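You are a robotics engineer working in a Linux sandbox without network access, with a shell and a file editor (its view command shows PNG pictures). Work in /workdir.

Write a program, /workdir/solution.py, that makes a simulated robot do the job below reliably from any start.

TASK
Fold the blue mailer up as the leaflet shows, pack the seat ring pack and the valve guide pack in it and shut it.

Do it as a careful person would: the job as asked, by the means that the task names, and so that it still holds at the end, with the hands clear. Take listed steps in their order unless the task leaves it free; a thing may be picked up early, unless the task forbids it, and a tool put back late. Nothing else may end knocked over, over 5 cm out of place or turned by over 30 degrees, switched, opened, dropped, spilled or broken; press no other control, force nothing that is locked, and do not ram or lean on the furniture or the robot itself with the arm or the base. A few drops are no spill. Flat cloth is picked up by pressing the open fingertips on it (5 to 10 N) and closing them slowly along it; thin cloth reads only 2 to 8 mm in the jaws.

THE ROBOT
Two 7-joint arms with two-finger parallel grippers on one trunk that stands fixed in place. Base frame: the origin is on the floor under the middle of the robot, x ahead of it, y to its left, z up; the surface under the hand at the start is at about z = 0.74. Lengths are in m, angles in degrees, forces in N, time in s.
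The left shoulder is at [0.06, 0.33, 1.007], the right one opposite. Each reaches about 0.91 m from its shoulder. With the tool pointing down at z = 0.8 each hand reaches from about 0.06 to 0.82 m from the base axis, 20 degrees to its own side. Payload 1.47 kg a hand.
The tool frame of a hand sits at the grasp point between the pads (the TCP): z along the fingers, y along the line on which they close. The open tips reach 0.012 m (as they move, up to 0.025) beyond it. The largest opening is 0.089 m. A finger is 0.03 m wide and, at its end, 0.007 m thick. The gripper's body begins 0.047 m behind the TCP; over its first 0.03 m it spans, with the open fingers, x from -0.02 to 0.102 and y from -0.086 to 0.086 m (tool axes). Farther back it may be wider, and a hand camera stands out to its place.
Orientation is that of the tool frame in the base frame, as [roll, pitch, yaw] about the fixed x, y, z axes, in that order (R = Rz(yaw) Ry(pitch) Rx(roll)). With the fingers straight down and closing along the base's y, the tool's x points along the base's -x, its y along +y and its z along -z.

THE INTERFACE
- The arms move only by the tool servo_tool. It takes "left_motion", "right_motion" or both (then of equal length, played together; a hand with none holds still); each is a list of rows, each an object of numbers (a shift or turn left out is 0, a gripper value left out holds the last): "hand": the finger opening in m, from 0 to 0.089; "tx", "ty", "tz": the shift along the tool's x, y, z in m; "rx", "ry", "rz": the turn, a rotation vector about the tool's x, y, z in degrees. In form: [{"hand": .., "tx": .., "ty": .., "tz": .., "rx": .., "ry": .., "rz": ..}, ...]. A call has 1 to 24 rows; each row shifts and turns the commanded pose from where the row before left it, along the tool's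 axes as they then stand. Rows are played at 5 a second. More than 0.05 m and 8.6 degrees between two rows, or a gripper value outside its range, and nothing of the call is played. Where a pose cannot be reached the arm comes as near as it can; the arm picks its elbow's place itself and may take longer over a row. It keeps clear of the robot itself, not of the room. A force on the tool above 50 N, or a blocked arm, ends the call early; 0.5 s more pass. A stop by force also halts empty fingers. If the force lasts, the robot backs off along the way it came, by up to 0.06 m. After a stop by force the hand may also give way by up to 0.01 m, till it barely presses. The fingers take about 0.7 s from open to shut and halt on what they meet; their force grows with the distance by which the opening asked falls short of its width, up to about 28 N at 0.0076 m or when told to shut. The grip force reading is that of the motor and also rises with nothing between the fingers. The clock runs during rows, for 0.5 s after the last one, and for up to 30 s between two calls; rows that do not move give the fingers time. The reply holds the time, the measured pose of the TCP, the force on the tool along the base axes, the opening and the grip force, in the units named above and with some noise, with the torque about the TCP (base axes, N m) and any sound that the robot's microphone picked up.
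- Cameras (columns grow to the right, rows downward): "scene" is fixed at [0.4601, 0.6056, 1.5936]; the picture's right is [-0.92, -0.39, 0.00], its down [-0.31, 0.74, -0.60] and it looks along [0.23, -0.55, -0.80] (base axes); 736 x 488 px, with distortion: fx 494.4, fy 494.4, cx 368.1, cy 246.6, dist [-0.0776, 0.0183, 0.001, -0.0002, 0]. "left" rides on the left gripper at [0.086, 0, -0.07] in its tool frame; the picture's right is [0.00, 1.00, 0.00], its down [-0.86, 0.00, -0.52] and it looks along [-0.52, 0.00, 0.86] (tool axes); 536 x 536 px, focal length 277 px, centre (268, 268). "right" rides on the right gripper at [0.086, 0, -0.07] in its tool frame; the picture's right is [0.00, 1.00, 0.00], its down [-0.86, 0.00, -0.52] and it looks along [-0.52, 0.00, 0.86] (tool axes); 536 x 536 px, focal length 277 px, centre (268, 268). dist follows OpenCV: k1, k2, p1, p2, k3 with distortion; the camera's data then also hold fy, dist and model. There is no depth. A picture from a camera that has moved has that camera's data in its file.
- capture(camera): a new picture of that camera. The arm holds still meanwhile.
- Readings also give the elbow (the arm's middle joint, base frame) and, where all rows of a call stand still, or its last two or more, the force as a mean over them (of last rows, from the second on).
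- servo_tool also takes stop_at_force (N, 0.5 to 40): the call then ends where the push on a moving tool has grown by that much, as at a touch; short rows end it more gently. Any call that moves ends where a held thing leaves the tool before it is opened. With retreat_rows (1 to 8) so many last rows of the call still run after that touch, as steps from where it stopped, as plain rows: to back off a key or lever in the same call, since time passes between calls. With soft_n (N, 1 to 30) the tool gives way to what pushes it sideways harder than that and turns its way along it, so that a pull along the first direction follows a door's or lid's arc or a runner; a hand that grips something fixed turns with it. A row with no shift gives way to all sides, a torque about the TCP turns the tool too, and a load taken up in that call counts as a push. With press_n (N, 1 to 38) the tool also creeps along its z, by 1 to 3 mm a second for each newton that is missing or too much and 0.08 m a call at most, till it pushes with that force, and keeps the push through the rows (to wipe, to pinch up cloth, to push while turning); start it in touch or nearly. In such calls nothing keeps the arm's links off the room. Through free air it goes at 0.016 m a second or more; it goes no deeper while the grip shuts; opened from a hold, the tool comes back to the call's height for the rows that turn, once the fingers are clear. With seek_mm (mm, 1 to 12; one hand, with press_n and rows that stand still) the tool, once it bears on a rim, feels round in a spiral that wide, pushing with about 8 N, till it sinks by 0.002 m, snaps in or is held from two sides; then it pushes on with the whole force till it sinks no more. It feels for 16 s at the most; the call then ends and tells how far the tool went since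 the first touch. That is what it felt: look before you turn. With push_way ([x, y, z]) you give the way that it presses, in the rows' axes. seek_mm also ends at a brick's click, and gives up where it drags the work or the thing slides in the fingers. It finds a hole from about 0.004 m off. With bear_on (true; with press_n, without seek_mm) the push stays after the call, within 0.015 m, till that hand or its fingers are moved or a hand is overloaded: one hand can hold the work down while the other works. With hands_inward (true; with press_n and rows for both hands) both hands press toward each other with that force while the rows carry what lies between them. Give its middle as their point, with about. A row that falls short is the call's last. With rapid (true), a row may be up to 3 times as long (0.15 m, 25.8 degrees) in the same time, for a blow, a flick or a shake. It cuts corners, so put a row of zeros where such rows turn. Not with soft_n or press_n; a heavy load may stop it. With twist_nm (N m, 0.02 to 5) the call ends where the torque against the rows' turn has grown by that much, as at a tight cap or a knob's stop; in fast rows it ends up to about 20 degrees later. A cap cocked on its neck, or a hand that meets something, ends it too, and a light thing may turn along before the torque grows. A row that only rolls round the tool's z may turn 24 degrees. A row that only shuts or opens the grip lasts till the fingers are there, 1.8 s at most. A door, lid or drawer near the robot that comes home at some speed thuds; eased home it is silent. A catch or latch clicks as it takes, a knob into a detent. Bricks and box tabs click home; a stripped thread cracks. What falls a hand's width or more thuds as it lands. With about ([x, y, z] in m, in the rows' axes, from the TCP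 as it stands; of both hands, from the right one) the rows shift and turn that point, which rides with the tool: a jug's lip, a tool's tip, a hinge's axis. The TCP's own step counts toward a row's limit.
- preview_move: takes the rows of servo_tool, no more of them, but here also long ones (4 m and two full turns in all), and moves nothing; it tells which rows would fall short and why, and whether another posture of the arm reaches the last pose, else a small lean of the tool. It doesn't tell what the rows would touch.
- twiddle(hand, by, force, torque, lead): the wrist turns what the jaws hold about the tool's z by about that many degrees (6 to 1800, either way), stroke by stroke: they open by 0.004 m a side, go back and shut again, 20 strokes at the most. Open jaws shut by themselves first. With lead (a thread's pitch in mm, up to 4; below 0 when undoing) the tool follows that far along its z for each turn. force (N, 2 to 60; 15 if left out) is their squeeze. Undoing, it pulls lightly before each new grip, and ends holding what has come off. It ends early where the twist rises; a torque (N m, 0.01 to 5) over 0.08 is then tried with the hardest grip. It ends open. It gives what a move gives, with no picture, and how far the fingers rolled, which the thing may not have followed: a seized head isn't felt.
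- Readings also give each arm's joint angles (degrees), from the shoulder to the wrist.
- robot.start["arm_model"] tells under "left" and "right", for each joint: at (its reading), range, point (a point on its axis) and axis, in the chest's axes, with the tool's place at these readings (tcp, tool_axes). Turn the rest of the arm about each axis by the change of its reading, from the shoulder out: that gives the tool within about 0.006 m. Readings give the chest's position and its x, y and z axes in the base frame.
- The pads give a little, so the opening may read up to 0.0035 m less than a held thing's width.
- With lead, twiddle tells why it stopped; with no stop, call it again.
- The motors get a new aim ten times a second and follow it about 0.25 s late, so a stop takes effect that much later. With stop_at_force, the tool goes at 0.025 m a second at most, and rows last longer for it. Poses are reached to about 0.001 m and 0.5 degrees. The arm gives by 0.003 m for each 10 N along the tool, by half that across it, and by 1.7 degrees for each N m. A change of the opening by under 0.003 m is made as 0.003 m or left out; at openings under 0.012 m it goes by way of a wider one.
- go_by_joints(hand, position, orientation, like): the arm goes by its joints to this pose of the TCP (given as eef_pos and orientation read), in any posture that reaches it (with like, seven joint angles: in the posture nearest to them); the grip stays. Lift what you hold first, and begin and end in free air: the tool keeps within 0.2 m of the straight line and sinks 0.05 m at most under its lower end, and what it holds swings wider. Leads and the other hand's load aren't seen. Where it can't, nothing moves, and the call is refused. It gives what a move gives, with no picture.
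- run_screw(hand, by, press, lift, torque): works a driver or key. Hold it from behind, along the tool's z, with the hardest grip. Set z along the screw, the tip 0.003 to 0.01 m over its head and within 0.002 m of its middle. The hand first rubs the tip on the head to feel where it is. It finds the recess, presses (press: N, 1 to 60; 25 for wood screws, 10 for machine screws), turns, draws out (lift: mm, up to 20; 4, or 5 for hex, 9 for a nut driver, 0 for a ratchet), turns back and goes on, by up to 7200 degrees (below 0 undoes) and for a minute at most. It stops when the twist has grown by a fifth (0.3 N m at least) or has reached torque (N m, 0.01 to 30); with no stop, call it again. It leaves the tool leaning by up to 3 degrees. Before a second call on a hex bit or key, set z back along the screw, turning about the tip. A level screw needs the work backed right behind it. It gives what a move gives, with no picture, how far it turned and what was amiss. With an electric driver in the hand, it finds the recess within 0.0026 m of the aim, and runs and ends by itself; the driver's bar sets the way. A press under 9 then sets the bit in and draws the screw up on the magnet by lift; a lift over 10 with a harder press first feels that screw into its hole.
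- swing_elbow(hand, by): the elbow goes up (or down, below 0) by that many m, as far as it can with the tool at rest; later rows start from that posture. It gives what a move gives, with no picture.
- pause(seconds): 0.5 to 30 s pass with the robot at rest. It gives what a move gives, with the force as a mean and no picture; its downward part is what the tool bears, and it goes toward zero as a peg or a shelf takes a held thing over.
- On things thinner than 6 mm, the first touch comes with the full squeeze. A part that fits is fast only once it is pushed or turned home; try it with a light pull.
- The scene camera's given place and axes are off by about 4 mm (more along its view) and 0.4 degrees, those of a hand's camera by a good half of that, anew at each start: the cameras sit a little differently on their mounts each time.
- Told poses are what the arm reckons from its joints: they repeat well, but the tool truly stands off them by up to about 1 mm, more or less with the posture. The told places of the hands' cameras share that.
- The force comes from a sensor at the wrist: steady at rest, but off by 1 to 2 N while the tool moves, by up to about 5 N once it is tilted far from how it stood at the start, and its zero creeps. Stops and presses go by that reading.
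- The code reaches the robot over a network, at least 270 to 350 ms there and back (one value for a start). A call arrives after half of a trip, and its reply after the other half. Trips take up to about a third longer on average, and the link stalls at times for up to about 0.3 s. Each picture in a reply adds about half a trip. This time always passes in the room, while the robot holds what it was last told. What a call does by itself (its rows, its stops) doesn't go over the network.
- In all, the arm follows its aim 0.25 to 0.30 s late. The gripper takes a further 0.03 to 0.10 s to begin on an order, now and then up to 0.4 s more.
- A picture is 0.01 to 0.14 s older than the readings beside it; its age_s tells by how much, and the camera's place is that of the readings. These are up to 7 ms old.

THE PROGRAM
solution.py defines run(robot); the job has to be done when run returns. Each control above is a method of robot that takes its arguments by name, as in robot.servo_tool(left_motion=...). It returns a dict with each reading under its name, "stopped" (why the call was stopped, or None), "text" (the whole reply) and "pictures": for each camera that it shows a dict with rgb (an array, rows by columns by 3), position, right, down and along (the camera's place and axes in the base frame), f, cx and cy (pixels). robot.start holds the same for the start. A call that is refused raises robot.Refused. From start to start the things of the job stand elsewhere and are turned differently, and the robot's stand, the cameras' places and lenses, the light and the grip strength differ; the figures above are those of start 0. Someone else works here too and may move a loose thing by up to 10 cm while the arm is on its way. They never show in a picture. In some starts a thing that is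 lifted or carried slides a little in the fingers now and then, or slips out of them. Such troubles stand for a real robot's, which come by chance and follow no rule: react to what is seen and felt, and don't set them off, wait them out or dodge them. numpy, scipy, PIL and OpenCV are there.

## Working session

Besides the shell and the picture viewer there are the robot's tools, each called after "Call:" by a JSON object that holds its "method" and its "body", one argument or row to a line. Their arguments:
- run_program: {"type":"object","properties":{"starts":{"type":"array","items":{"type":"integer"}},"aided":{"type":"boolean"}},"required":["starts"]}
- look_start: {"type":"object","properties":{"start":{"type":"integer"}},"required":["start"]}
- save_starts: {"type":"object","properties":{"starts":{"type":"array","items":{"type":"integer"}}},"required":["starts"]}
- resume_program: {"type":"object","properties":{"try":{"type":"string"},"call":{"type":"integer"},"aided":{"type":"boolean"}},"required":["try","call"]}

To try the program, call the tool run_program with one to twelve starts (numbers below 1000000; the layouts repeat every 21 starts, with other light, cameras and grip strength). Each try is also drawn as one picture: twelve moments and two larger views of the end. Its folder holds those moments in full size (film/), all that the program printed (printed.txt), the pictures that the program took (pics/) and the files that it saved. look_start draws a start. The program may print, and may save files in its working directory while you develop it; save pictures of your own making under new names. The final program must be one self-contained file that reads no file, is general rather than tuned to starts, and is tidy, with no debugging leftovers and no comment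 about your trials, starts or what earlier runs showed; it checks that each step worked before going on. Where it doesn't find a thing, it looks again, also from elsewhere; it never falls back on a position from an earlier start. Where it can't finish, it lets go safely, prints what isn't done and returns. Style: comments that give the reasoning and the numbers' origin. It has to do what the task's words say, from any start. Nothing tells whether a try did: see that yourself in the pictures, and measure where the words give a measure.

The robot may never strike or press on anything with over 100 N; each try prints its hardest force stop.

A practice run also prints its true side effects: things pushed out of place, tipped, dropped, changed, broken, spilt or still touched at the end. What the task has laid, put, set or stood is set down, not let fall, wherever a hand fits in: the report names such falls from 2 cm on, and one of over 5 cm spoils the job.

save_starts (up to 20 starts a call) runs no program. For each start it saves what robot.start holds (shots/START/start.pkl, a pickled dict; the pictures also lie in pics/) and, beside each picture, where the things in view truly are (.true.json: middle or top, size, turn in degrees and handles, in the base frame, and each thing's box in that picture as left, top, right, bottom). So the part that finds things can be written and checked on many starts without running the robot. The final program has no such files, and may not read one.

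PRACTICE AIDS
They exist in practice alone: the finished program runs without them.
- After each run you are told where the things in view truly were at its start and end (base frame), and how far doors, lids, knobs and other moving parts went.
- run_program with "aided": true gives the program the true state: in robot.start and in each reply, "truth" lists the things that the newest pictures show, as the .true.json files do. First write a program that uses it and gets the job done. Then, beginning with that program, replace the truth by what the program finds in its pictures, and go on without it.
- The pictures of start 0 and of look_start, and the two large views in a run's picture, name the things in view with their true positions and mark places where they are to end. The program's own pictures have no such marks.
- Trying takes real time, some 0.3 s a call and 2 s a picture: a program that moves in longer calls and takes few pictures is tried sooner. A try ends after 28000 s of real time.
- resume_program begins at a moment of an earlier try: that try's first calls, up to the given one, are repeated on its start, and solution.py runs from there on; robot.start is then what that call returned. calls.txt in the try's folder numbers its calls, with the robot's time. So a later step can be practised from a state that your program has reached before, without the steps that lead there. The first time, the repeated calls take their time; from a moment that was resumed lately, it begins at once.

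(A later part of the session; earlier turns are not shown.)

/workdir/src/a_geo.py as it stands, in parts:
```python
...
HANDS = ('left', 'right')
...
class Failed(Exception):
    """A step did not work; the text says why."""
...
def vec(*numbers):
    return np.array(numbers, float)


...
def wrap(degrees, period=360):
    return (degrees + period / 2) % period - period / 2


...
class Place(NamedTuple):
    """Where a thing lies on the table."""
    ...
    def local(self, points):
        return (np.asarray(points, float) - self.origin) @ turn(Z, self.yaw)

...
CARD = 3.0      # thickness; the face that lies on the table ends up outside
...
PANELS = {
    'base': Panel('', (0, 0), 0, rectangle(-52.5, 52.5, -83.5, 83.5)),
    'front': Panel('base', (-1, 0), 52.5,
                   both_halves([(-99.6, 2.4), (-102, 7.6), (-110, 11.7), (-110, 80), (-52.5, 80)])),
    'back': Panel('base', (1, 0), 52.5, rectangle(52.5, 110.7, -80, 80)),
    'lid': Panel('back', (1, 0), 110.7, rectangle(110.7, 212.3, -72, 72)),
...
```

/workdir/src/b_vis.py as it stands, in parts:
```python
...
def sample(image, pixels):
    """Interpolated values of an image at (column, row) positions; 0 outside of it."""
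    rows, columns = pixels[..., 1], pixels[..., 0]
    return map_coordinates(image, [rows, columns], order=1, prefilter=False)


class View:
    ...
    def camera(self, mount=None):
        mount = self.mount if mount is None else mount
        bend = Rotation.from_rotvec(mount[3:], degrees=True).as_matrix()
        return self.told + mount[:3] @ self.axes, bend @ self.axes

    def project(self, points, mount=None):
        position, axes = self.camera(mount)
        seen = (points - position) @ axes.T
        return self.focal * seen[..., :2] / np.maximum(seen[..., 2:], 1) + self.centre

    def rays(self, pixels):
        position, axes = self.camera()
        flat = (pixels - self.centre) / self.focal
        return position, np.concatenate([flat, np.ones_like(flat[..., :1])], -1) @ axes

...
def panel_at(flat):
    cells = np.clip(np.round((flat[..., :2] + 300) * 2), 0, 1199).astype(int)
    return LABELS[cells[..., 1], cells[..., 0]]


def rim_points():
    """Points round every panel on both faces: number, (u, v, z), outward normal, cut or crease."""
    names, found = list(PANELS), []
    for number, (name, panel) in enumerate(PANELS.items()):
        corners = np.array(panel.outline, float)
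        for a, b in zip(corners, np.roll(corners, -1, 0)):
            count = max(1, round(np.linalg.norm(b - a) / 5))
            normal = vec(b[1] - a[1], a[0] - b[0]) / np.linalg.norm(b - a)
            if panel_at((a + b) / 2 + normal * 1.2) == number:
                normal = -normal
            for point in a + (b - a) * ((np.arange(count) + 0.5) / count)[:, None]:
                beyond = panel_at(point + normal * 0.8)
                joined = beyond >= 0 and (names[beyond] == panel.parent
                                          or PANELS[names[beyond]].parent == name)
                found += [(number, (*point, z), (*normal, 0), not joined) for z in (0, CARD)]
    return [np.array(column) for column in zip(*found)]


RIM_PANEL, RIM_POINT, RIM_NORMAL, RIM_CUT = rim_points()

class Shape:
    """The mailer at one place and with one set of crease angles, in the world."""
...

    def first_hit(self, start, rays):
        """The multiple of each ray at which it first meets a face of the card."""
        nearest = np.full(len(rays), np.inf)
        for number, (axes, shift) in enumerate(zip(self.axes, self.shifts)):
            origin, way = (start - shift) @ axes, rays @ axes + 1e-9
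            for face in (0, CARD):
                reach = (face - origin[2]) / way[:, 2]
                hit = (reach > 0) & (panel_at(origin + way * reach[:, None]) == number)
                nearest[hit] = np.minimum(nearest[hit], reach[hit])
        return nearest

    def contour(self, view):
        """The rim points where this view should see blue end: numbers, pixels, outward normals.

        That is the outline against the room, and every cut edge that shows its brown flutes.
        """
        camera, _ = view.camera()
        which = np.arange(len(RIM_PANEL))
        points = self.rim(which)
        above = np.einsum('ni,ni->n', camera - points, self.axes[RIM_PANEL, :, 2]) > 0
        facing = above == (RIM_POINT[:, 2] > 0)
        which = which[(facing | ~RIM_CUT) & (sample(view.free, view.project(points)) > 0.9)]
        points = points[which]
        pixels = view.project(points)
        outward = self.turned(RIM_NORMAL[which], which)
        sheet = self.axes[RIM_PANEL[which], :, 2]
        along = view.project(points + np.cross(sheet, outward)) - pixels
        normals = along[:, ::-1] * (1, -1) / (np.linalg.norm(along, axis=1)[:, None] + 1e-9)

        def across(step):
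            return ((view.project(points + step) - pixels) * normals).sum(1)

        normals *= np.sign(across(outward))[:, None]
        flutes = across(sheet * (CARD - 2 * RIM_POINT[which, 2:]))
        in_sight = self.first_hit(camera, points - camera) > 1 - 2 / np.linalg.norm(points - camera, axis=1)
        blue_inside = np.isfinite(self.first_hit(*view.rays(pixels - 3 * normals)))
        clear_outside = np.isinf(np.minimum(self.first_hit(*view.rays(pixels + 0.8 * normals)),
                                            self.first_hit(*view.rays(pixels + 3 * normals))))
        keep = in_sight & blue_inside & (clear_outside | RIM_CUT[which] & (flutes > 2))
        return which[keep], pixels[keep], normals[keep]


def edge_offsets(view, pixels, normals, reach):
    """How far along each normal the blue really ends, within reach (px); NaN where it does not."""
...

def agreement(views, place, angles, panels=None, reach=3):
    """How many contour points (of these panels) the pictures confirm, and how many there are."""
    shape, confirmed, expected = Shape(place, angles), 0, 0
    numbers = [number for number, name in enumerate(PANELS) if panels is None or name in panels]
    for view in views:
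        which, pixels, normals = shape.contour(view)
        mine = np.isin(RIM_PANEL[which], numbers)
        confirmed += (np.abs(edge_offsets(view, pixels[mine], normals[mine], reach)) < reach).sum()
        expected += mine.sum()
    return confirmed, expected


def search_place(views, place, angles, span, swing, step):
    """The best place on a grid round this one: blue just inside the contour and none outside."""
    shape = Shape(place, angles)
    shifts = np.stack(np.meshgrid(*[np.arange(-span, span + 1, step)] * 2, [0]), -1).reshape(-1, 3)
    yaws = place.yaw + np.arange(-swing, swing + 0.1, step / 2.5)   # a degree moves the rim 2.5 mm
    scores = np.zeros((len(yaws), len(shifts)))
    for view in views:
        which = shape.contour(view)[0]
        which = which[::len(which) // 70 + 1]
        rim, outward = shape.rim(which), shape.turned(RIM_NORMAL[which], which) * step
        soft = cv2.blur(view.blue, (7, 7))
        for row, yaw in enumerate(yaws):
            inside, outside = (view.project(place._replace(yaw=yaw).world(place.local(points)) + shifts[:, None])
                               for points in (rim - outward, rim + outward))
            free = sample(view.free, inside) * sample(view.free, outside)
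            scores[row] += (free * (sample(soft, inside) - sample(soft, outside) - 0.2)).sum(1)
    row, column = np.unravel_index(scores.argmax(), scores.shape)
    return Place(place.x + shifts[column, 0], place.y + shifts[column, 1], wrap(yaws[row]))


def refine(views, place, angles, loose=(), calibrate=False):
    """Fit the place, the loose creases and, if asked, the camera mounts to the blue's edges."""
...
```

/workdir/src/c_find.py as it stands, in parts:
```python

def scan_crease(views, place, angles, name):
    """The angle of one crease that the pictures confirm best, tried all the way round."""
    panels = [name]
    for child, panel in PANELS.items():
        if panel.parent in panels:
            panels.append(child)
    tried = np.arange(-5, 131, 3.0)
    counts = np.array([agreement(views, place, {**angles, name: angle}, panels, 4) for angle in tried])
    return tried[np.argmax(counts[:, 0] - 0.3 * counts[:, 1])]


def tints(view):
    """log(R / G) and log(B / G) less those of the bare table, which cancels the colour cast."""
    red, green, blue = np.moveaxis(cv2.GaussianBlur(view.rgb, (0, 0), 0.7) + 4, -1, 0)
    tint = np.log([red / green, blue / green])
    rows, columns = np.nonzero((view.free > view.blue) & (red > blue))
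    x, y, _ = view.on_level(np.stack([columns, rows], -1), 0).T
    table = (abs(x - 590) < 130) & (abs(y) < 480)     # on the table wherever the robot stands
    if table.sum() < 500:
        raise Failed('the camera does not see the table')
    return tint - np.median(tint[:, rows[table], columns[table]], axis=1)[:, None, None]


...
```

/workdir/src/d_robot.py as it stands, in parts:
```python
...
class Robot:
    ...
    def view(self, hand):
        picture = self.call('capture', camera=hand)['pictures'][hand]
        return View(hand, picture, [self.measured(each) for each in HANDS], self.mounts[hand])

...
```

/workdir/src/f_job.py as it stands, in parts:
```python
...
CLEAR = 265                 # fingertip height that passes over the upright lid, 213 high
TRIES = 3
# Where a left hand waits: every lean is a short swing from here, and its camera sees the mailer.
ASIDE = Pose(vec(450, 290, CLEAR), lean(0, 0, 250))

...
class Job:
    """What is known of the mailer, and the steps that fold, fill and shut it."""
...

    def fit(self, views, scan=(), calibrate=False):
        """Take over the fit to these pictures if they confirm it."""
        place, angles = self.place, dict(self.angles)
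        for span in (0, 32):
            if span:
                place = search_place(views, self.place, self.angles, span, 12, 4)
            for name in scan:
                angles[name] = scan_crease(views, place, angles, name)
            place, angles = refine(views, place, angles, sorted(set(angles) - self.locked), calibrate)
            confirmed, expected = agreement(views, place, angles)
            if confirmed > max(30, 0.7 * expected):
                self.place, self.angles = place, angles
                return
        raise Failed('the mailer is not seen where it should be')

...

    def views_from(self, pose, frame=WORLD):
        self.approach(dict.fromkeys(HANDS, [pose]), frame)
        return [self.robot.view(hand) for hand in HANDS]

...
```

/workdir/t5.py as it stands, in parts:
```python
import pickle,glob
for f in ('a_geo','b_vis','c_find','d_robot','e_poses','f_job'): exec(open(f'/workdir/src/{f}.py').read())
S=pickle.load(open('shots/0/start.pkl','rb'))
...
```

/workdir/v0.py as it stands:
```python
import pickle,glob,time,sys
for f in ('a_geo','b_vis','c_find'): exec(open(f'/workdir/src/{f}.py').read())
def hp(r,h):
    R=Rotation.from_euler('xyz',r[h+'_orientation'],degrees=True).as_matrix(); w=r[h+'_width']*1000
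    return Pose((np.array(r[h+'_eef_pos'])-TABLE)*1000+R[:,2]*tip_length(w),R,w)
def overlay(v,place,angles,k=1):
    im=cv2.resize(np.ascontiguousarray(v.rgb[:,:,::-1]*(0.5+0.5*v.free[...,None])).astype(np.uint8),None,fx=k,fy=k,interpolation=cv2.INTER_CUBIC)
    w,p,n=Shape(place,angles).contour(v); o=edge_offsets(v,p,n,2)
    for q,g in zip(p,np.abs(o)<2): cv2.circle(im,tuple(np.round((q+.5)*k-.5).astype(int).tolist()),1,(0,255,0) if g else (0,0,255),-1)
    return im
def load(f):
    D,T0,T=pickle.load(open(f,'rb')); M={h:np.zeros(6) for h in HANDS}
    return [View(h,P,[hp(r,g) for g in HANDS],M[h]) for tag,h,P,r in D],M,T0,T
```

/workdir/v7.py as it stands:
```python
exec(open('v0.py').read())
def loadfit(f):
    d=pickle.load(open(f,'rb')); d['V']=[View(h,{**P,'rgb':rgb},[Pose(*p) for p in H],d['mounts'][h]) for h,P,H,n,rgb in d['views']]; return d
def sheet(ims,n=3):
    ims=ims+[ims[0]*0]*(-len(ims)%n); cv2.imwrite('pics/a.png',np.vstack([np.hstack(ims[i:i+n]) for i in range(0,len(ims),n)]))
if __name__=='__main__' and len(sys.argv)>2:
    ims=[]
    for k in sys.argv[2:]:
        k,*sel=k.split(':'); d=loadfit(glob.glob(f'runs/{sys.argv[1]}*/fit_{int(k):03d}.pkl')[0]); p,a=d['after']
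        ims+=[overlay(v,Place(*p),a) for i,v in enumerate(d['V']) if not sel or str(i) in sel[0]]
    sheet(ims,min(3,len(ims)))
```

View /workdir/pics/a.png

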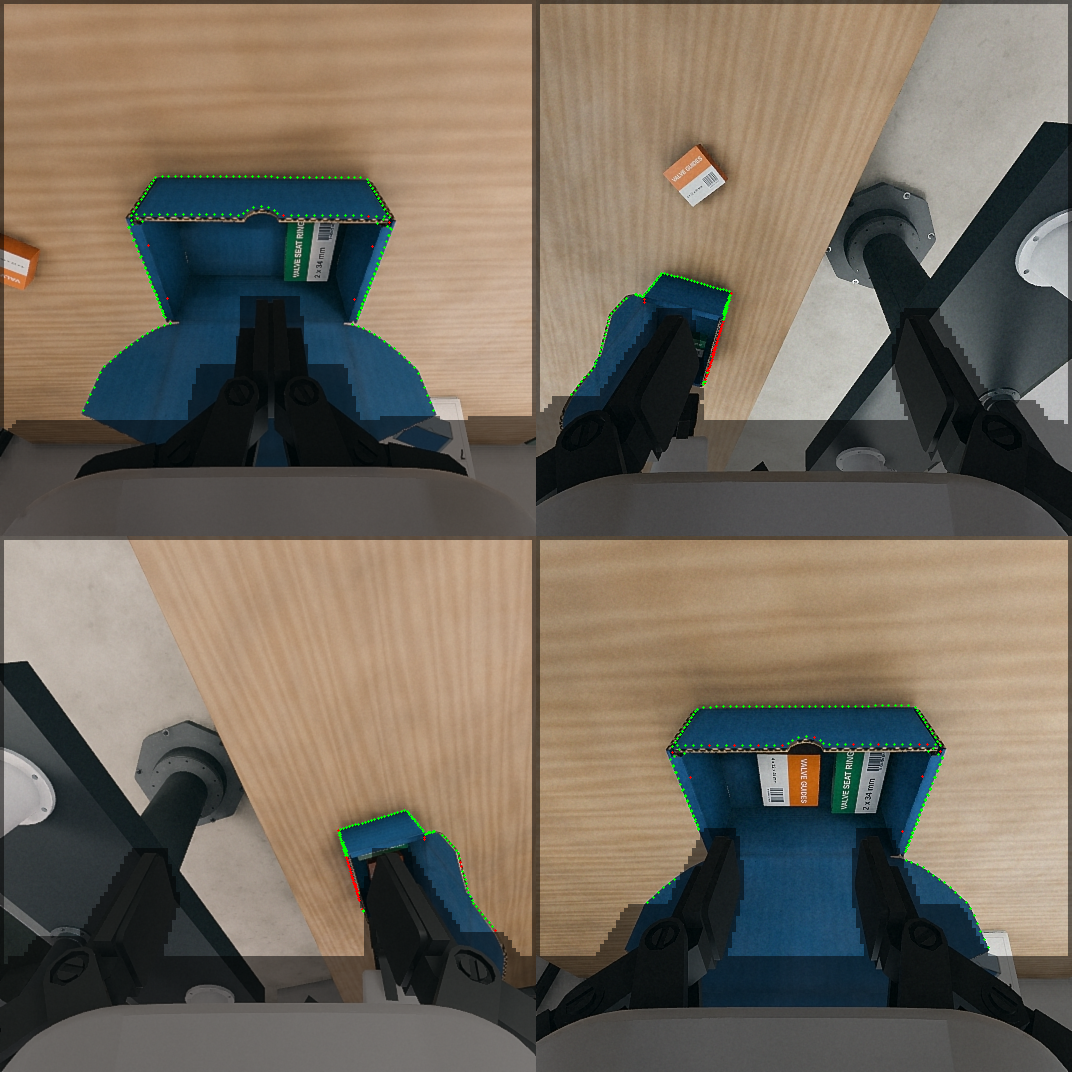

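```bash
cd /workdir; cp -r src src_036; python3 - <<'E'
p='src/b_vis.py'; s=open(p).read()
a=s.index('def rim_points'); b=s.index('RIM_PANEL, RIM_POINT')
s=s[:a]+'''# Which panels share a crease; the last column stands for no panel.
JOINED = np.array([[name in (other, PANELS[other].parent) or panel.parent == other for other in PANELS] + [False]
                   for name, panel in PANELS.items()])


def rim_points():
    """Points round every panel on both faces: number, (u, v, z), outward normal, cut or crease."""
    found = []
    for number, panel in enumerate(PANELS.values()):
        corners = np.array(panel.outline, float)
        for a, b in zip(corners, np.roll(corners, -1, 0)):
            count = max(1, round(np.linalg.norm(b - a) / 5))
            normal = vec(b[1] - a[1], a[0] - b[0]) / np.linalg.norm(b - a)
            if panel_at((a + b) / 2 + normal * 1.2) == number:
                normal = -normal
            for point in a + (b - a) * ((np.arange(count) + 0.5) / count)[:, None]:
                cut = not JOINED[number, panel_at(point + normal * 0.8)]
                found += [(number, (*point, z), (*normal, 0), cut) for z in (0, CARD)]
    return [np.array(column) for column in zip(*found)]


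'''+s[b:]
a=s.index('    def first_hit'); b=s.index('    def contour')
s=s[:a]+'''    def cast(self, start, rays):
        """The multiple of each ray at which it meets the card, and whether that is blue, not a cut."""
        nearest, blue = np.full(len(rays), np.inf), np.zeros(len(rays), bool)
        for number, (axes, shift) in enumerate(zip(self.axes, self.shifts)):
            origin, way = (start - shift) @ axes, rays @ axes + 1e-9
            reaches = np.sort((vec(0, CARD)[:, None] - origin[2]) / way[:, 2], axis=0)
            entered, left = panel_at(origin + way * reaches[..., None])
            reach = np.where(entered == number, *reaches)
            hit = ((entered == number) | (left == number)) & (reach > 0) & (reach < nearest)
            nearest[hit], blue[hit] = reach[hit], JOINED[number, entered[hit]]
        return nearest, blue

'''+s[b:]
a=s.index('        in_sight ='); b=s.index('        keep =')
s=s[:a]+'''        in_sight = self.cast(camera, points - camera)[0] > 1 - 2 / np.linalg.norm(points - camera, axis=1)
        blue_inside = np.all([self.cast(*view.rays(pixels - gap * normals))[1] for gap in (1, 3)], axis=0)
        clear_outside = np.all([np.isinf(self.cast(*view.rays(pixels + gap * normals))[0]) for gap in (0.8, 3)], axis=0)
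'''+s[b:]
s=s.replace("return tried[np.argmax(counts[:, 0] - 0.3 * counts[:, 1])]","return tried[np.argmax(counts[:, 0] - 0.6 * counts[:, 1])]")
open(p,'w').write(s)
E
cat > v13.py <<'E'
"replay all fits of runs offline: v13.py RUN [fit numbers]"
import sys
exec(open('v7.py').read().split("if __name__")[0])
for f in ('d_robot','e_poses','f_job'): exec(open(f'/workdir/src/{f}.py').read())
def short(n): return ''.join(w[0] for w in n.replace('lid', 'D').split()).upper() if ' ' in n else n
for f in sorted(glob.glob(f'runs/{sys.argv[1]}*/fit_*.pkl')):
    if sys.argv[2:] and str(int(f[-7:-4])) not in sys.argv[2:]: continue
    d=loadfit(f)
    if d['who'] in ('survey','calibrate') or not d['truth'][0]: continue
    j=Job.__new__(Job); j.place=Place(*d['before'][0]); j.angles=dict(d['before'][1]); j.locked=d['locked']; tp,ta=d['truth']; tp=Place(*tp); t0=time.time(); r=''
    scan=d['scan']
    if isinstance(scan,tuple): scan={n:{'back':83 if 'front' in j.angles else 37,'front':80,'tuck':66}.get(n,90) for n in scan}
    try: j.fit(d['V'],scan)
    except Failed: r='FAIL'
    t0=time.time()-t0; c,e=agreement(d['V'],j.place,j.angles); er=j.place.local(tp.origin)
    print(f[5:8],f[-7:-4],d['who'],r,'%d/%d=%.2f'%(c,e,c/max(e,1)),'err %.1f %.1f %.1f'%(er[0],er[1],wrap(tp.yaw-j.place.yaw)),*['%s=%.0f(%.0f)'%(short(n),a,ta[n]) for n,a in j.angles.items() if n in ta and n not in j.locked and abs(ta[n]-a)>2.5],'%.1fs'%t0)
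E
python3 - <<'E'
p='/workdir/src/f_job.py'; s=open(p).read()
a=s.index('    def fit(self'); b=s.index('    def views_from')
s=s[:a]+'''    def fit(self, views, moved=None, calibrate=False):
        """Take over the fit to these pictures if they confirm it.

        `moved` names creases that may stand anyhow, each with its likeliest angle.
        """
        moved = moved or {}
        loose = sorted({*moved, *self.angles.keys() & LARGE} - self.locked)
        place, angles = self.place, {**self.angles, **moved}
        for span in (0, 32):
            if span:
                place = search_place(views, self.place, angles, span, 12, 4)
            for name, likeliest in moved.items():
                angles[name] = scan_crease(views, place, {**angles, name: likeliest}, name)
            place, angles = refine(views, place, angles, loose, calibrate)
            confirmed, expected = agreement(views, place, angles)
            if confirmed > max(30, 0.7 * expected):
                self.place, self.angles = place, angles
                return
        raise Failed('the mailer is not seen where it should be')

    def look(self, moved=None):
        """Measure the mailer anew from where the hands are."""
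        self.fit([self.robot.view(hand) for hand in HANDS], moved)

'''+s[b:]
s=s.replace("TRIES = 3\n","TRIES = 3\nLARGE = {'front', 'back', 'lid', 'tuck'}    # panels that show well enough to be measured at each look\n")
open(p,'w').write(s)
p='/workdir/src/b_vis.py'; s=open(p).read()
s=s.replace('''"""The angle of one crease that the pictures confirm best, tried all the way round."""''','''"""The angle of one crease that the pictures confirm best; in doubt, the one nearest to the given."""''')
s=s.replace("counts[:, 0] - 0.6 * counts[:, 1])]","counts[:, 0] - 0.6 * counts[:, 1] - np.abs(tried - angles[name]) / 10)]")
open(p,'w').write(s)
E
python3 v13.py 036
```

```text
036 020 line_up  197/209=0.94 err -0.7 -0.1 -0.0 0.2s
036 026 line_up  196/211=0.93 err -0.7 0.7 0.5 0.2s
036 032 line_up  183/200=0.92 err -1.0 0.5 -0.2 0.2s
036 055 lift_back  301/366=0.82 err -1.4 -1.2 -0.2 0.3s
036 065 lift_back  323/354=0.91 err -1.2 -1.0 0.1 2.0s
036 073 fold_front  277/333=0.83 err -1.2 -0.1 0.1 0.3s
036 082 fold_front  358/379=0.94 err -1.0 -0.5 0.5 2.0s
036 090 fold_back  346/363=0.95 err -0.9 -1.1 0.4 0.3s
036 100 fold_back  312/327=0.95 err -0.1 0.4 0.1 front=78(82) 2.1s
036 108 hold_front  205/211=0.97 err -0.2 1.2 0.3 0.2s
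036 116 fold_ear  142/155=0.92 err -1.1 0.7 0.4 0.2s
036 123 fold_ear  153/163=0.94 err -0.7 -1.8 0.2 1.5s
036 129 fold_ear  161/169=0.95 err -0.4 -0.7 0.3 0.2s
036 136 fold_ear  226/243=0.93 err -0.6 -1.5 0.3 1.7s
036 146 hold_front  234/237=0.99 err -1.2 -0.4 0.2 0.3s
036 154 fold_ear  120/129=0.93 err -0.4 -2.3 -0.4 0.2s
036 161 fold_ear  122/144=0.85 err -0.8 -1.0 -0.0 RBE=51(89) 1.6s
036 167 fold_ear  121/122=0.99 err -1.2 -0.2 0.2 0.2s
036 174 fold_ear  171/177=0.97 err -0.5 0.3 -0.2 1.7s
036 180 straighten_back  136/156=0.87 err 0.2 -2.0 -0.4 front=81(85) LFE=87(90) 0.2s
036 189 fold_side  188/203=0.93 err -0.6 -0.4 -0.2 0.3s
036 207 fold_side  173/191=0.91 err -0.7 0.2 0.2 0.2s
036 217 hold_front  288/296=0.97 err -0.5 0.2 0.3 0.3s
036 225 fold_side  204/208=0.98 err 0.2 -0.3 -0.0 0.2s
036 243 fold_side  113/141=0.80 err 0.3 -1.0 -0.5 0.2s
036 274 put_in  329/338=0.97 err -1.3 -0.5 0.5 0.3s
036 299 put_in  278/295=0.94 err -1.3 0.3 -0.5 0.3s
036 305 pin  205/216=0.95 err -0.1 -1.7 0.2 tuck=-3(-0) 0.3s
036 311 hold_tuck  143/152=0.94 err -0.5 -1.4 0.3 lid=3(0) tuck=-3(-0) 0.3s
036 321 bend_tuck  314/334=0.94 err -0.1 -1.4 0.2 2.3s
036 331 hold_tuck  234/252=0.93 err -0.6 -2.7 0.0 lid=3(0) 0.3s
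036 342 fold_wing  291/310=0.94 err -0.6 -2.6 0.6 lid=3(0) 2.5s
036 352 hold_tuck  205/214=0.96 err 0.4 -0.9 0.3 lid=3(0) 0.3s
036 363 fold_wing  252/276=0.91 err -0.7 -1.0 -0.1 lid=3(0) 2.4s
036 371 pin  297/333=0.89 err -0.1 -0.5 -0.0 lid=3(0) 0.3s
036 388 close_lid FAIL 125/337=0.37 err 0.9 0.5 1.0 lid=3(90) 4.9s
036 020 line_up  206/224=0.92 err 0.9 1.4 -0.0 0.2s
036 026 line_up  181/206=0.88 err 0.6 1.2 -0.1 0.2s
036 049 lift_back  290/352=0.82 err -0.0 0.0 -0.2 0.2s
036 059 lift_back  304/345=0.88 err -0.3 -0.1 0.1 1.8s
036 067 fold_front  269/317=0.85 err -0.1 -0.0 0.0 0.2s
036 076 fold_front  368/374=0.98 err -0.3 -0.6 -0.2 2.2s
036 084 fold_back  334/348=0.96 err -0.4 -1.9 -0.3 front=79(82) 0.3s
036 094 fold_back  305/332=0.92 err 0.3 1.4 -0.0 front=77(82) 1.9s
036 102 hold_front  207/217=0.95 err 0.4 2.1 0.1 0.2s
036 110 fold_ear  156/162=0.96 err -1.4 1.5 -0.0 0.2s
036 117 fold_ear  178/182=0.98 err -0.1 -1.8 -0.3 1.5s
036 123 fold_ear  174/181=0.96 err 1.0 -0.8 -0.4 0.2s
036 130 fold_ear  242/249=0.97 err 0.7 -1.6 -0.2 1.6s
036 140 hold_front  182/186=0.98 err 0.2 -0.3 -0.1 0.2s
036 148 fold_ear  123/134=0.92 err 0.2 -1.3 -0.6 front=81(85) 0.2s
036 155 fold_ear  110/115=0.96 err -0.1 -0.4 -0.1 front=81(84) 1.5s
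036 161 fold_ear  117/120=0.97 err 0.3 0.3 -0.3 0.2s
036 168 fold_ear  165/171=0.96 err -0.1 0.4 -0.3 1.7s
036 174 straighten_back  133/149=0.89 err 0.5 -1.1 -0.6 front=81(84) 0.2s
036 183 fold_side  111/126=0.88 err 0.8 0.8 -0.6 back=75(80) LBE=85(88) 0.2s
036 201 fold_side  153/168=0.91 err -0.7 0.7 -0.1 0.2s
036 211 hold_front  250/287=0.87 err -0.5 0.5 -0.2 0.3s
036 219 fold_side  205/208=0.99 err 0.6 0.8 -0.1 0.3s
036 237 fold_side  101/139=0.73 err 2.1 -0.8 -0.7 0.3s
```

```bash
cd /workdir; cat > t6.py <<'E'
exec(open('v7.py').read().split("if __name__")[0])
ims=[]
for run,k,n,P,alts in (('036_start0',161,'right back ear',['right back ear'],(51,)),('036_start0',388,'lid',['lid','tuck','left wing','right wing'],(90,)),('036_start14',237,None,None,(0,))):
    d=loadfit(f'runs/{run}/fit_{k:03d}.pkl'); p,a=d['before']; p=Place(*p)
    if n: print([(t,*map(int,agreement(d['V'],p,{**a,n:t},P,4))) for t in range(1,131,6)]); a={**a,n:alts[0]}
    print(agreement(d['V'],p,a)); ims+=[overlay(v,p,a) for v in d['V']]
sheet([ims[1],ims[2],ims[3],ims[4],ims[5],ims[0]],3)
E
python3 t6.py
```

```text
[(1, 17, 34), (7, 9, 27), (13, 14, 41), (19, 17, 44), (25, 17, 44), (31, 20, 44), (37, 27, 45), (43, 27, 44), (49, 27, 44), (55, 28, 37), (61, 17, 25), (67, 15, 25), (73, 20, 26), (79, 20, 22), (85, 19, 20), (91, 18, 18), (97, 12, 13), (103, 14, 15), (109, 8, 15), (115, 7, 15), (121, 7, 21), (127, 6, 20)]
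(np.int64(74), np.int64(142))
[(1, 0, 119), (7, 2, 143), (13, 1, 137), (19, 0, 142), (25, 1, 140), (31, 6, 86), (37, 33, 125), (43, 32, 120), (49, 33, 131), (55, 31, 133), (61, 31, 144), (67, 33, 158), (73, 34, 152), (79, 44, 146), (85, 42, 119), (91, 32, 39), (97, 29, 29), (103, 22, 22), (109, 0, 0), (115, 0, 1), (121, 2, 2), (127, 8, 11)]
(np.int64(197), np.int64(291))
(np.int64(101), np.int64(140))
```

View /workdir/pics/a.png

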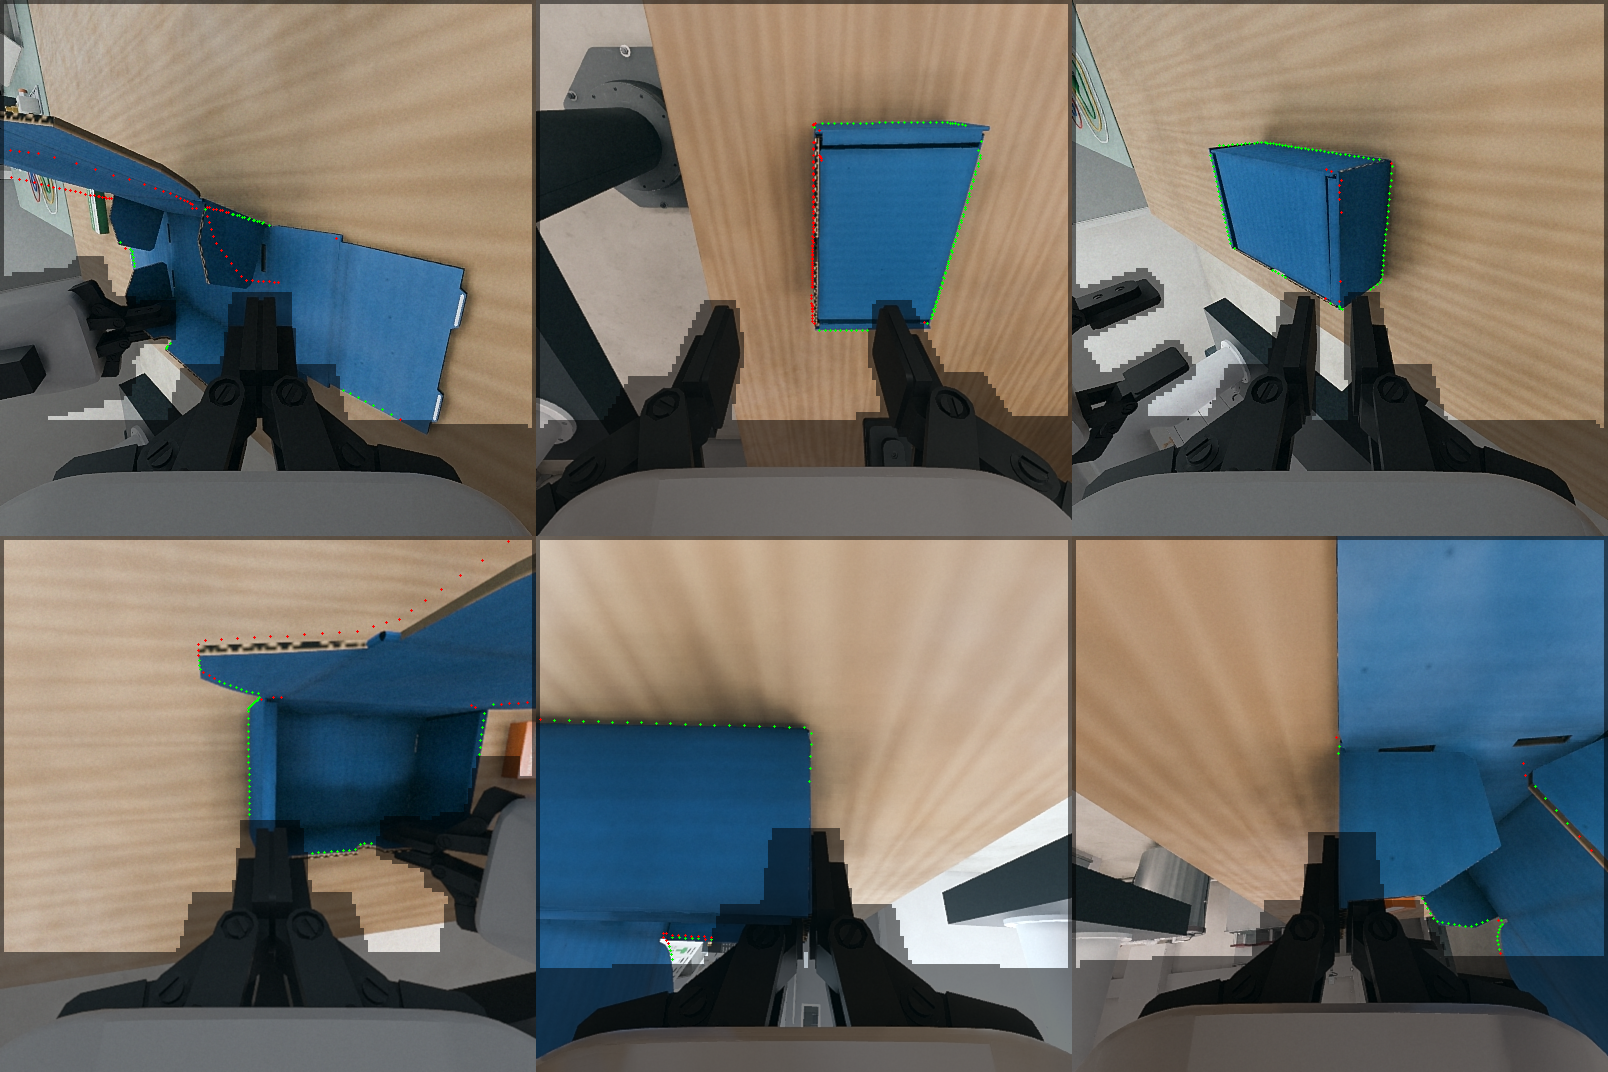

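```bash
cd /workdir; python3 - <<'E'
p='/workdir/src/b_vis.py'; s=open(p).read()
a=s.index('def scan_crease')
s=s[:a]+'''def scan_crease(views, place, angles, name):
    """The angle of one crease that the pictures confirm best; in doubt, the one nearest to the given."""
    tried = np.arange(-6, 115, 4.0)
    confirmed, expected = np.transpose([agreement(views, place, {**angles, name: angle}, 4) for angle in tried])
    return tried[np.argmax(confirmed - 0.6 * expected - np.abs(tried - angles[name]) / 10)]
'''
a=s.index('def agreement'); b=s.index('def search_place')
s=s[:a]+'''def agreement(views, place, angles, reach=3):
    """How many contour points the pictures confirm within reach (px), and how many there are."""
    shape = Shape(place, angles)
    offsets = np.concatenate([edge_offsets(view, *shape.contour(view)[1:], reach) for view in views])
    return (np.abs(offsets) < reach).sum(), len(offsets)


'''+s[b:]
open(p,'w').write(s)
p='/workdir/src/f_job.py'; s=open(p).read()
s=s.replace('''            for name, likeliest in moved.items():
''','''            for name, likeliest in moved.items():
                place, angles = refine(views, place, angles, loose)
''')
open(p,'w').write(s)
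E
cat > t6.py <<'E'
exec(open('v7.py').read().split("if __name__")[0])
from collections import Counter
for run,k in (('036_start0',388),('036_start0',55),('036_start0',371)):
    d=loadfit(f'runs/{run}/fit_{k:03d}.pkl'); p,a=d['after']; p=Place(*p); a={**a,**({'lid':90} if k==388 else {})}
    for v in d['V']:
        w,px,n=Shape(p,a).contour(v); o=edge_offsets(v,px,n,3); bad=~(np.abs(o)<3)
        print(k,len(w),Counter((list(PANELS)[RIM_PANEL[i]],bool(RIM_CUT[i]),tuple(np.round(RIM_NORMAL[i][:2]).tolist()),float(RIM_POINT[i,2])) for i in w[bad]).most_common(7))
E
python3 t6.py
```

```text
388 183 [(('base', False, (-1.0, 0.0), 0.0), 30), (('base', False, (-1.0, 0.0), 3.0), 30), (('right front ear', False, (0.0, 1.0), 3.0), 6), (('tuck', True, (-0.0, 1.0), 0.0), 5), (('right outer', True, (-1.0, -0.0), 3.0), 5), (('left outer', True, (-1.0, 0.0), 0.0), 3), (('left outer', False, (0.0, -1.0), 0.0), 1)]
388 108 [(('right back ear', True, (1.0, -0.0), 0.0), 3), (('back', True, (1.0, 0.0), 0.0), 2), (('lid', True, (0.0, -1.0), 0.0), 1), (('right front ear', True, (-1.0, -0.0), 0.0), 1), (('right front ear', True, (-1.0, -1.0), 0.0), 1), (('right back ear', True, (1.0, -1.0), 0.0), 1), (('right outer', True, (1.0, -0.0), 0.0), 1)]
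55 186 [(('left outer', True, (1.0, 0.0), 3.0), 9), (('right outer', True, (1.0, -0.0), 3.0), 9), (('right front ear', True, (1.0, 0.0), 3.0), 8), (('left front ear', True, (1.0, -0.0), 3.0), 5), (('back', True, (1.0, 0.0), 3.0), 3), (('base', True, (1.0, 0.0), 3.0), 2), (('left front ear', True, (1.0, 1.0), 3.0), 1)]
55 180 [(('right outer', True, (-1.0, -0.0), 3.0), 9), (('right back ear', True, (-1.0, -0.0), 3.0), 8), (('left back ear', True, (-1.0, 0.0), 3.0), 4), (('base', True, (-1.0, 0.0), 3.0), 2), (('right wing', True, (-1.0, -0.0), 3.0), 2), (('front', True, (-1.0, -0.0), 3.0), 1), (('lid', True, (0.0, 1.0), 3.0), 1)]
371 194 [(('front', False, (1.0, -0.0), 0.0), 20), (('front', False, (-0.0, -1.0), 0.0), 2), (('tuck', False, (-1.0, -0.0), 0.0), 1), (('left outer', True, (-1.0, 0.0), 0.0), 1)]
371 139 [(('right back ear', True, (1.0, -0.0), 0.0), 3), (('back', True, (1.0, 0.0), 0.0), 2), (('right front ear', True, (-1.0, -0.0), 0.0), 2), (('lid', True, (0.0, -1.0), 0.0), 1), (('lid', True, (1.0, 0.0), 0.0), 1), (('right front ear', True, (-1.0, -1.0), 0.0), 1), (('right back ear', True, (1.0, -1.0), 0.0), 1)]Traceback (most recent call last):
  File "<stdin>", line 2, in <module>
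ValueError: substring not found
```

```bash
cd /workdir; python3 - <<'E'
p='/workdir/src/c_find.py'; s=open(p).read()
s='\n\n'+s[s.index('def tints'):]
open(p,'w').write(s)
p='/workdir/src/b_vis.py'; s=open(p).read()
s=s.rstrip()+'''


def scan_crease(views, place, angles, name):
    """The angle of one crease that the pictures confirm best; in doubt, the one nearest to the given."""
    tried = np.arange(-6, 115, 4.0)
    confirmed, expected = np.transpose([agreement(views, place, {**angles, name: angle}, 4) for angle in tried])
    return tried[np.argmax(confirmed - 0.6 * expected - np.abs(tried - angles[name]) / 10)]
'''
a=s.index('def agreement'); b=s.index('def search_place')
s=s[:a]+'''def agreement(views, place, angles, reach=3):
    """How many contour points the pictures confirm within reach (px), and how many there are."""
    shape = Shape(place, angles)
    offsets = np.concatenate([edge_offsets(view, *shape.contour(view)[1:], reach) for view in views])
    return (np.abs(offsets) < reach).sum(), len(offsets)


'''+s[b:]
s=s.replace('''    """Points round every panel on both faces: number, (u, v, z), outward normal, cut or crease."""''','''    """Points round every panel: its number, (u, v, z), the outward normal, the panel beyond a crease."""''')
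s=s.replace('''                cut = not JOINED[number, panel_at(point + normal * 0.8)]
                found += [(number, (*point, z), (*normal, 0), cut) for z in (0, CARD)]
''','''                beyond = panel_at(point + normal * 0.8)
                if JOINED[number, beyond]:      # only the outside of a crease can be on the contour
                    found.append((number, (*point, 0), (*normal, 0), beyond))
                else:
                    found += [(number, (*point, z), (*normal, 0), -1) for z in (0, CARD)]
''')
s=s.replace("RIM_PANEL, RIM_POINT, RIM_NORMAL, RIM_CUT = rim_points()","RIM_PANEL, RIM_POINT, RIM_NORMAL, RIM_BEYOND = rim_points()\nRIM_CUT = RIM_BEYOND < 0")
a=s.index("        above = np.einsum"); b=s.index("        points = points[which]")
s=s[:a]+'''        sight = (camera - points) / np.linalg.norm(camera - points, axis=1)[:, None]
        own, beyond = ((sight * self.axes[panels, :, 2]).sum(1) for panels in (RIM_PANEL, RIM_BEYOND))
        # A cut counts on the face toward the camera. A panel seen edge-on hides its crease behind its cut.
        usable = np.where(RIM_CUT, (own > 0) == (RIM_POINT[:, 2] > 0), np.minimum(abs(own), abs(beyond)) > 0.12)
        which = which[usable & (sample(view.free, view.project(points)) > 0.9)]
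'''+s[b:]
a=s.index("        clear_outside ="); b=s.index("        return which[keep]")
s=s[:a]+'''        clear, wide = (np.isinf(self.cast(*view.rays(pixels + gap * normals))[0]) for gap in (0.8, 3))
        keep = in_sight & blue_inside & np.where(RIM_CUT[which], wide | (flutes > 2), clear & wide)
'''+s[b:]
open(p,'w').write(s)
p='/workdir/src/f_job.py'; s=open(p).read()
s=s.replace('''            for name, likeliest in moved.items():
''','''            for name, likeliest in moved.items():
                place, angles = refine(views, place, angles, loose)
''')
open(p,'w').write(s)
E
python3 v13.py 036
```

```text
036 020 line_up  247/263=0.94 err -0.8 -0.1 -0.0 0.2s
036 026 line_up  248/265=0.94 err -0.8 0.7 0.5 0.2s
036 032 line_up  244/264=0.92 err -1.1 0.5 -0.2 0.2s
036 055 lift_back  320/388=0.82 err -1.4 -1.3 -0.1 0.2s
036 065 lift_back  373/404=0.92 err -1.2 -1.2 0.1 1.2s
036 073 fold_front  315/375=0.84 err -1.2 0.1 0.1 0.2s
036 082 fold_front  444/473=0.94 err -1.0 -0.8 0.6 1.4s
036 090 fold_back  372/390=0.95 err -1.0 -0.8 0.4 0.2s
036 100 fold_back  399/414=0.96 err -0.4 -0.3 0.2 1.3s
036 108 hold_front  247/253=0.98 err -0.3 0.5 0.3 0.2s
036 116 fold_ear  170/185=0.92 err -1.5 -1.3 0.3 0.1s
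036 123 fold_ear  201/203=0.99 err -0.9 -1.1 0.3 0.8s
036 129 fold_ear  192/203=0.95 err -0.5 -0.6 0.3 0.1s
036 136 fold_ear  260/275=0.95 err -0.7 -1.3 0.3 0.9s
036 146 hold_front  298/302=0.99 err -1.2 -0.3 0.2 0.2s
036 154 fold_ear  156/162=0.96 err -1.0 -1.8 -0.2 0.1s
036 161 fold_ear  186/193=0.96 err -1.0 -0.5 -0.1 0.8s
036 167 fold_ear  171/174=0.98 err -0.9 -0.5 0.0 0.1s
036 174 fold_ear  230/236=0.97 err -0.9 -0.2 -0.1 0.9s
036 180 straighten_back  199/207=0.96 err -1.0 -0.4 -0.1 front=81(85) LFE=87(90) 0.2s
036 189 fold_side  203/208=0.98 err -1.0 -0.5 -0.1 0.2s
036 207 fold_side  142/159=0.89 err -0.8 0.2 0.1 0.1s
036 217 hold_front  266/274=0.97 err -0.4 0.3 0.4 0.2s
036 225 fold_side  173/177=0.98 err 0.0 -0.4 0.0 0.1s
036 243 fold_side  101/130=0.78 err 1.0 -0.9 -0.2 0.1s
036 274 put_in  299/307=0.97 err -1.2 -0.6 0.4 0.2s
036 299 put_in  254/270=0.94 err -1.2 0.3 -0.5 0.2s
036 305 pin  205/217=0.94 err -0.3 -1.7 0.1 tuck=-3(-0) 0.2s
036 311 hold_tuck  145/154=0.94 err -0.5 -1.4 0.3 lid=3(0) tuck=-3(-0) 0.2s
036 321 bend_tuck  275/297=0.93 err -0.3 -1.3 0.2 1.1s
036 331 hold_tuck  253/270=0.94 err -0.7 -2.7 0.0 lid=3(0) 0.2s
036 342 fold_wing  239/260=0.92 err -1.2 -2.8 0.6 lid=3(0) 1.2s
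036 352 hold_tuck  220/229=0.96 err -0.3 -0.9 0.5 lid=3(0) 0.2s
036 363 fold_wing  193/219=0.88 err -1.7 -0.8 -0.0 lid=4(0) tuck=62(65) 1.1s
036 371 pin  283/297=0.95 err -0.1 -0.5 -0.1 lid=3(0) 0.2s
036 388 close_lid  178/205=0.87 err 0.7 -0.5 0.5 lid=102(90) 1.1s
036 020 line_up  250/269=0.93 err 0.6 1.4 0.0 0.1s
036 026 line_up  240/267=0.90 err -0.1 1.1 -0.1 0.1s
036 049 lift_back  308/370=0.83 err 0.0 -0.3 -0.2 0.2s
036 059 lift_back  346/386=0.90 err -0.2 -0.3 0.0 1.1s
036 067 fold_front  301/355=0.85 err -0.1 0.1 0.0 0.2s
036 076 fold_front  461/472=0.98 err -0.3 -1.0 -0.2 1.3s
036 084 fold_back  348/362=0.96 err -0.6 -1.7 -0.3 0.2s
036 094 fold_back  384/406=0.95 err 0.1 0.3 0.1 1.3s
036 102 hold_front  232/239=0.97 err 0.3 1.9 0.1 0.1s
036 110 fold_ear  170/176=0.97 err -1.2 -0.3 -0.0 0.1s
036 117 fold_ear  218/224=0.97 err 0.4 -0.7 -0.3 0.8s
036 123 fold_ear  195/198=0.98 err 0.9 -1.1 -0.4 0.1s
036 130 fold_ear  265/272=0.97 err 0.7 -1.4 -0.2 1.0s
036 140 hold_front  240/244=0.98 err 0.3 -0.2 -0.2 0.2s
036 148 fold_ear  153/161=0.95 err -0.2 -0.9 -0.5 front=81(85) 0.1s
036 155 fold_ear  181/192=0.94 err -0.0 0.9 -0.4 0.8s
036 161 fold_ear  151/156=0.97 err 0.3 0.3 -0.3 0.2s
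036 168 fold_ear  218/228=0.96 err 0.2 0.5 -0.4 1.0s
036 174 straighten_back  186/200=0.93 err 0.1 1.4 -0.4 0.2s
036 183 fold_side  200/206=0.97 err 0.3 0.8 -0.4 LBE=85(88) 0.1s
036 201 fold_side  134/155=0.86 err -0.4 0.8 -0.2 0.2s
036 211 hold_front  239/263=0.91 err -0.4 0.5 -0.2 0.2s
036 219 fold_side  171/175=0.98 err 0.4 0.8 -0.1 0.2s
036 237 fold_side  93/130=0.72 err 2.1 -0.8 -0.7 0.2s
```

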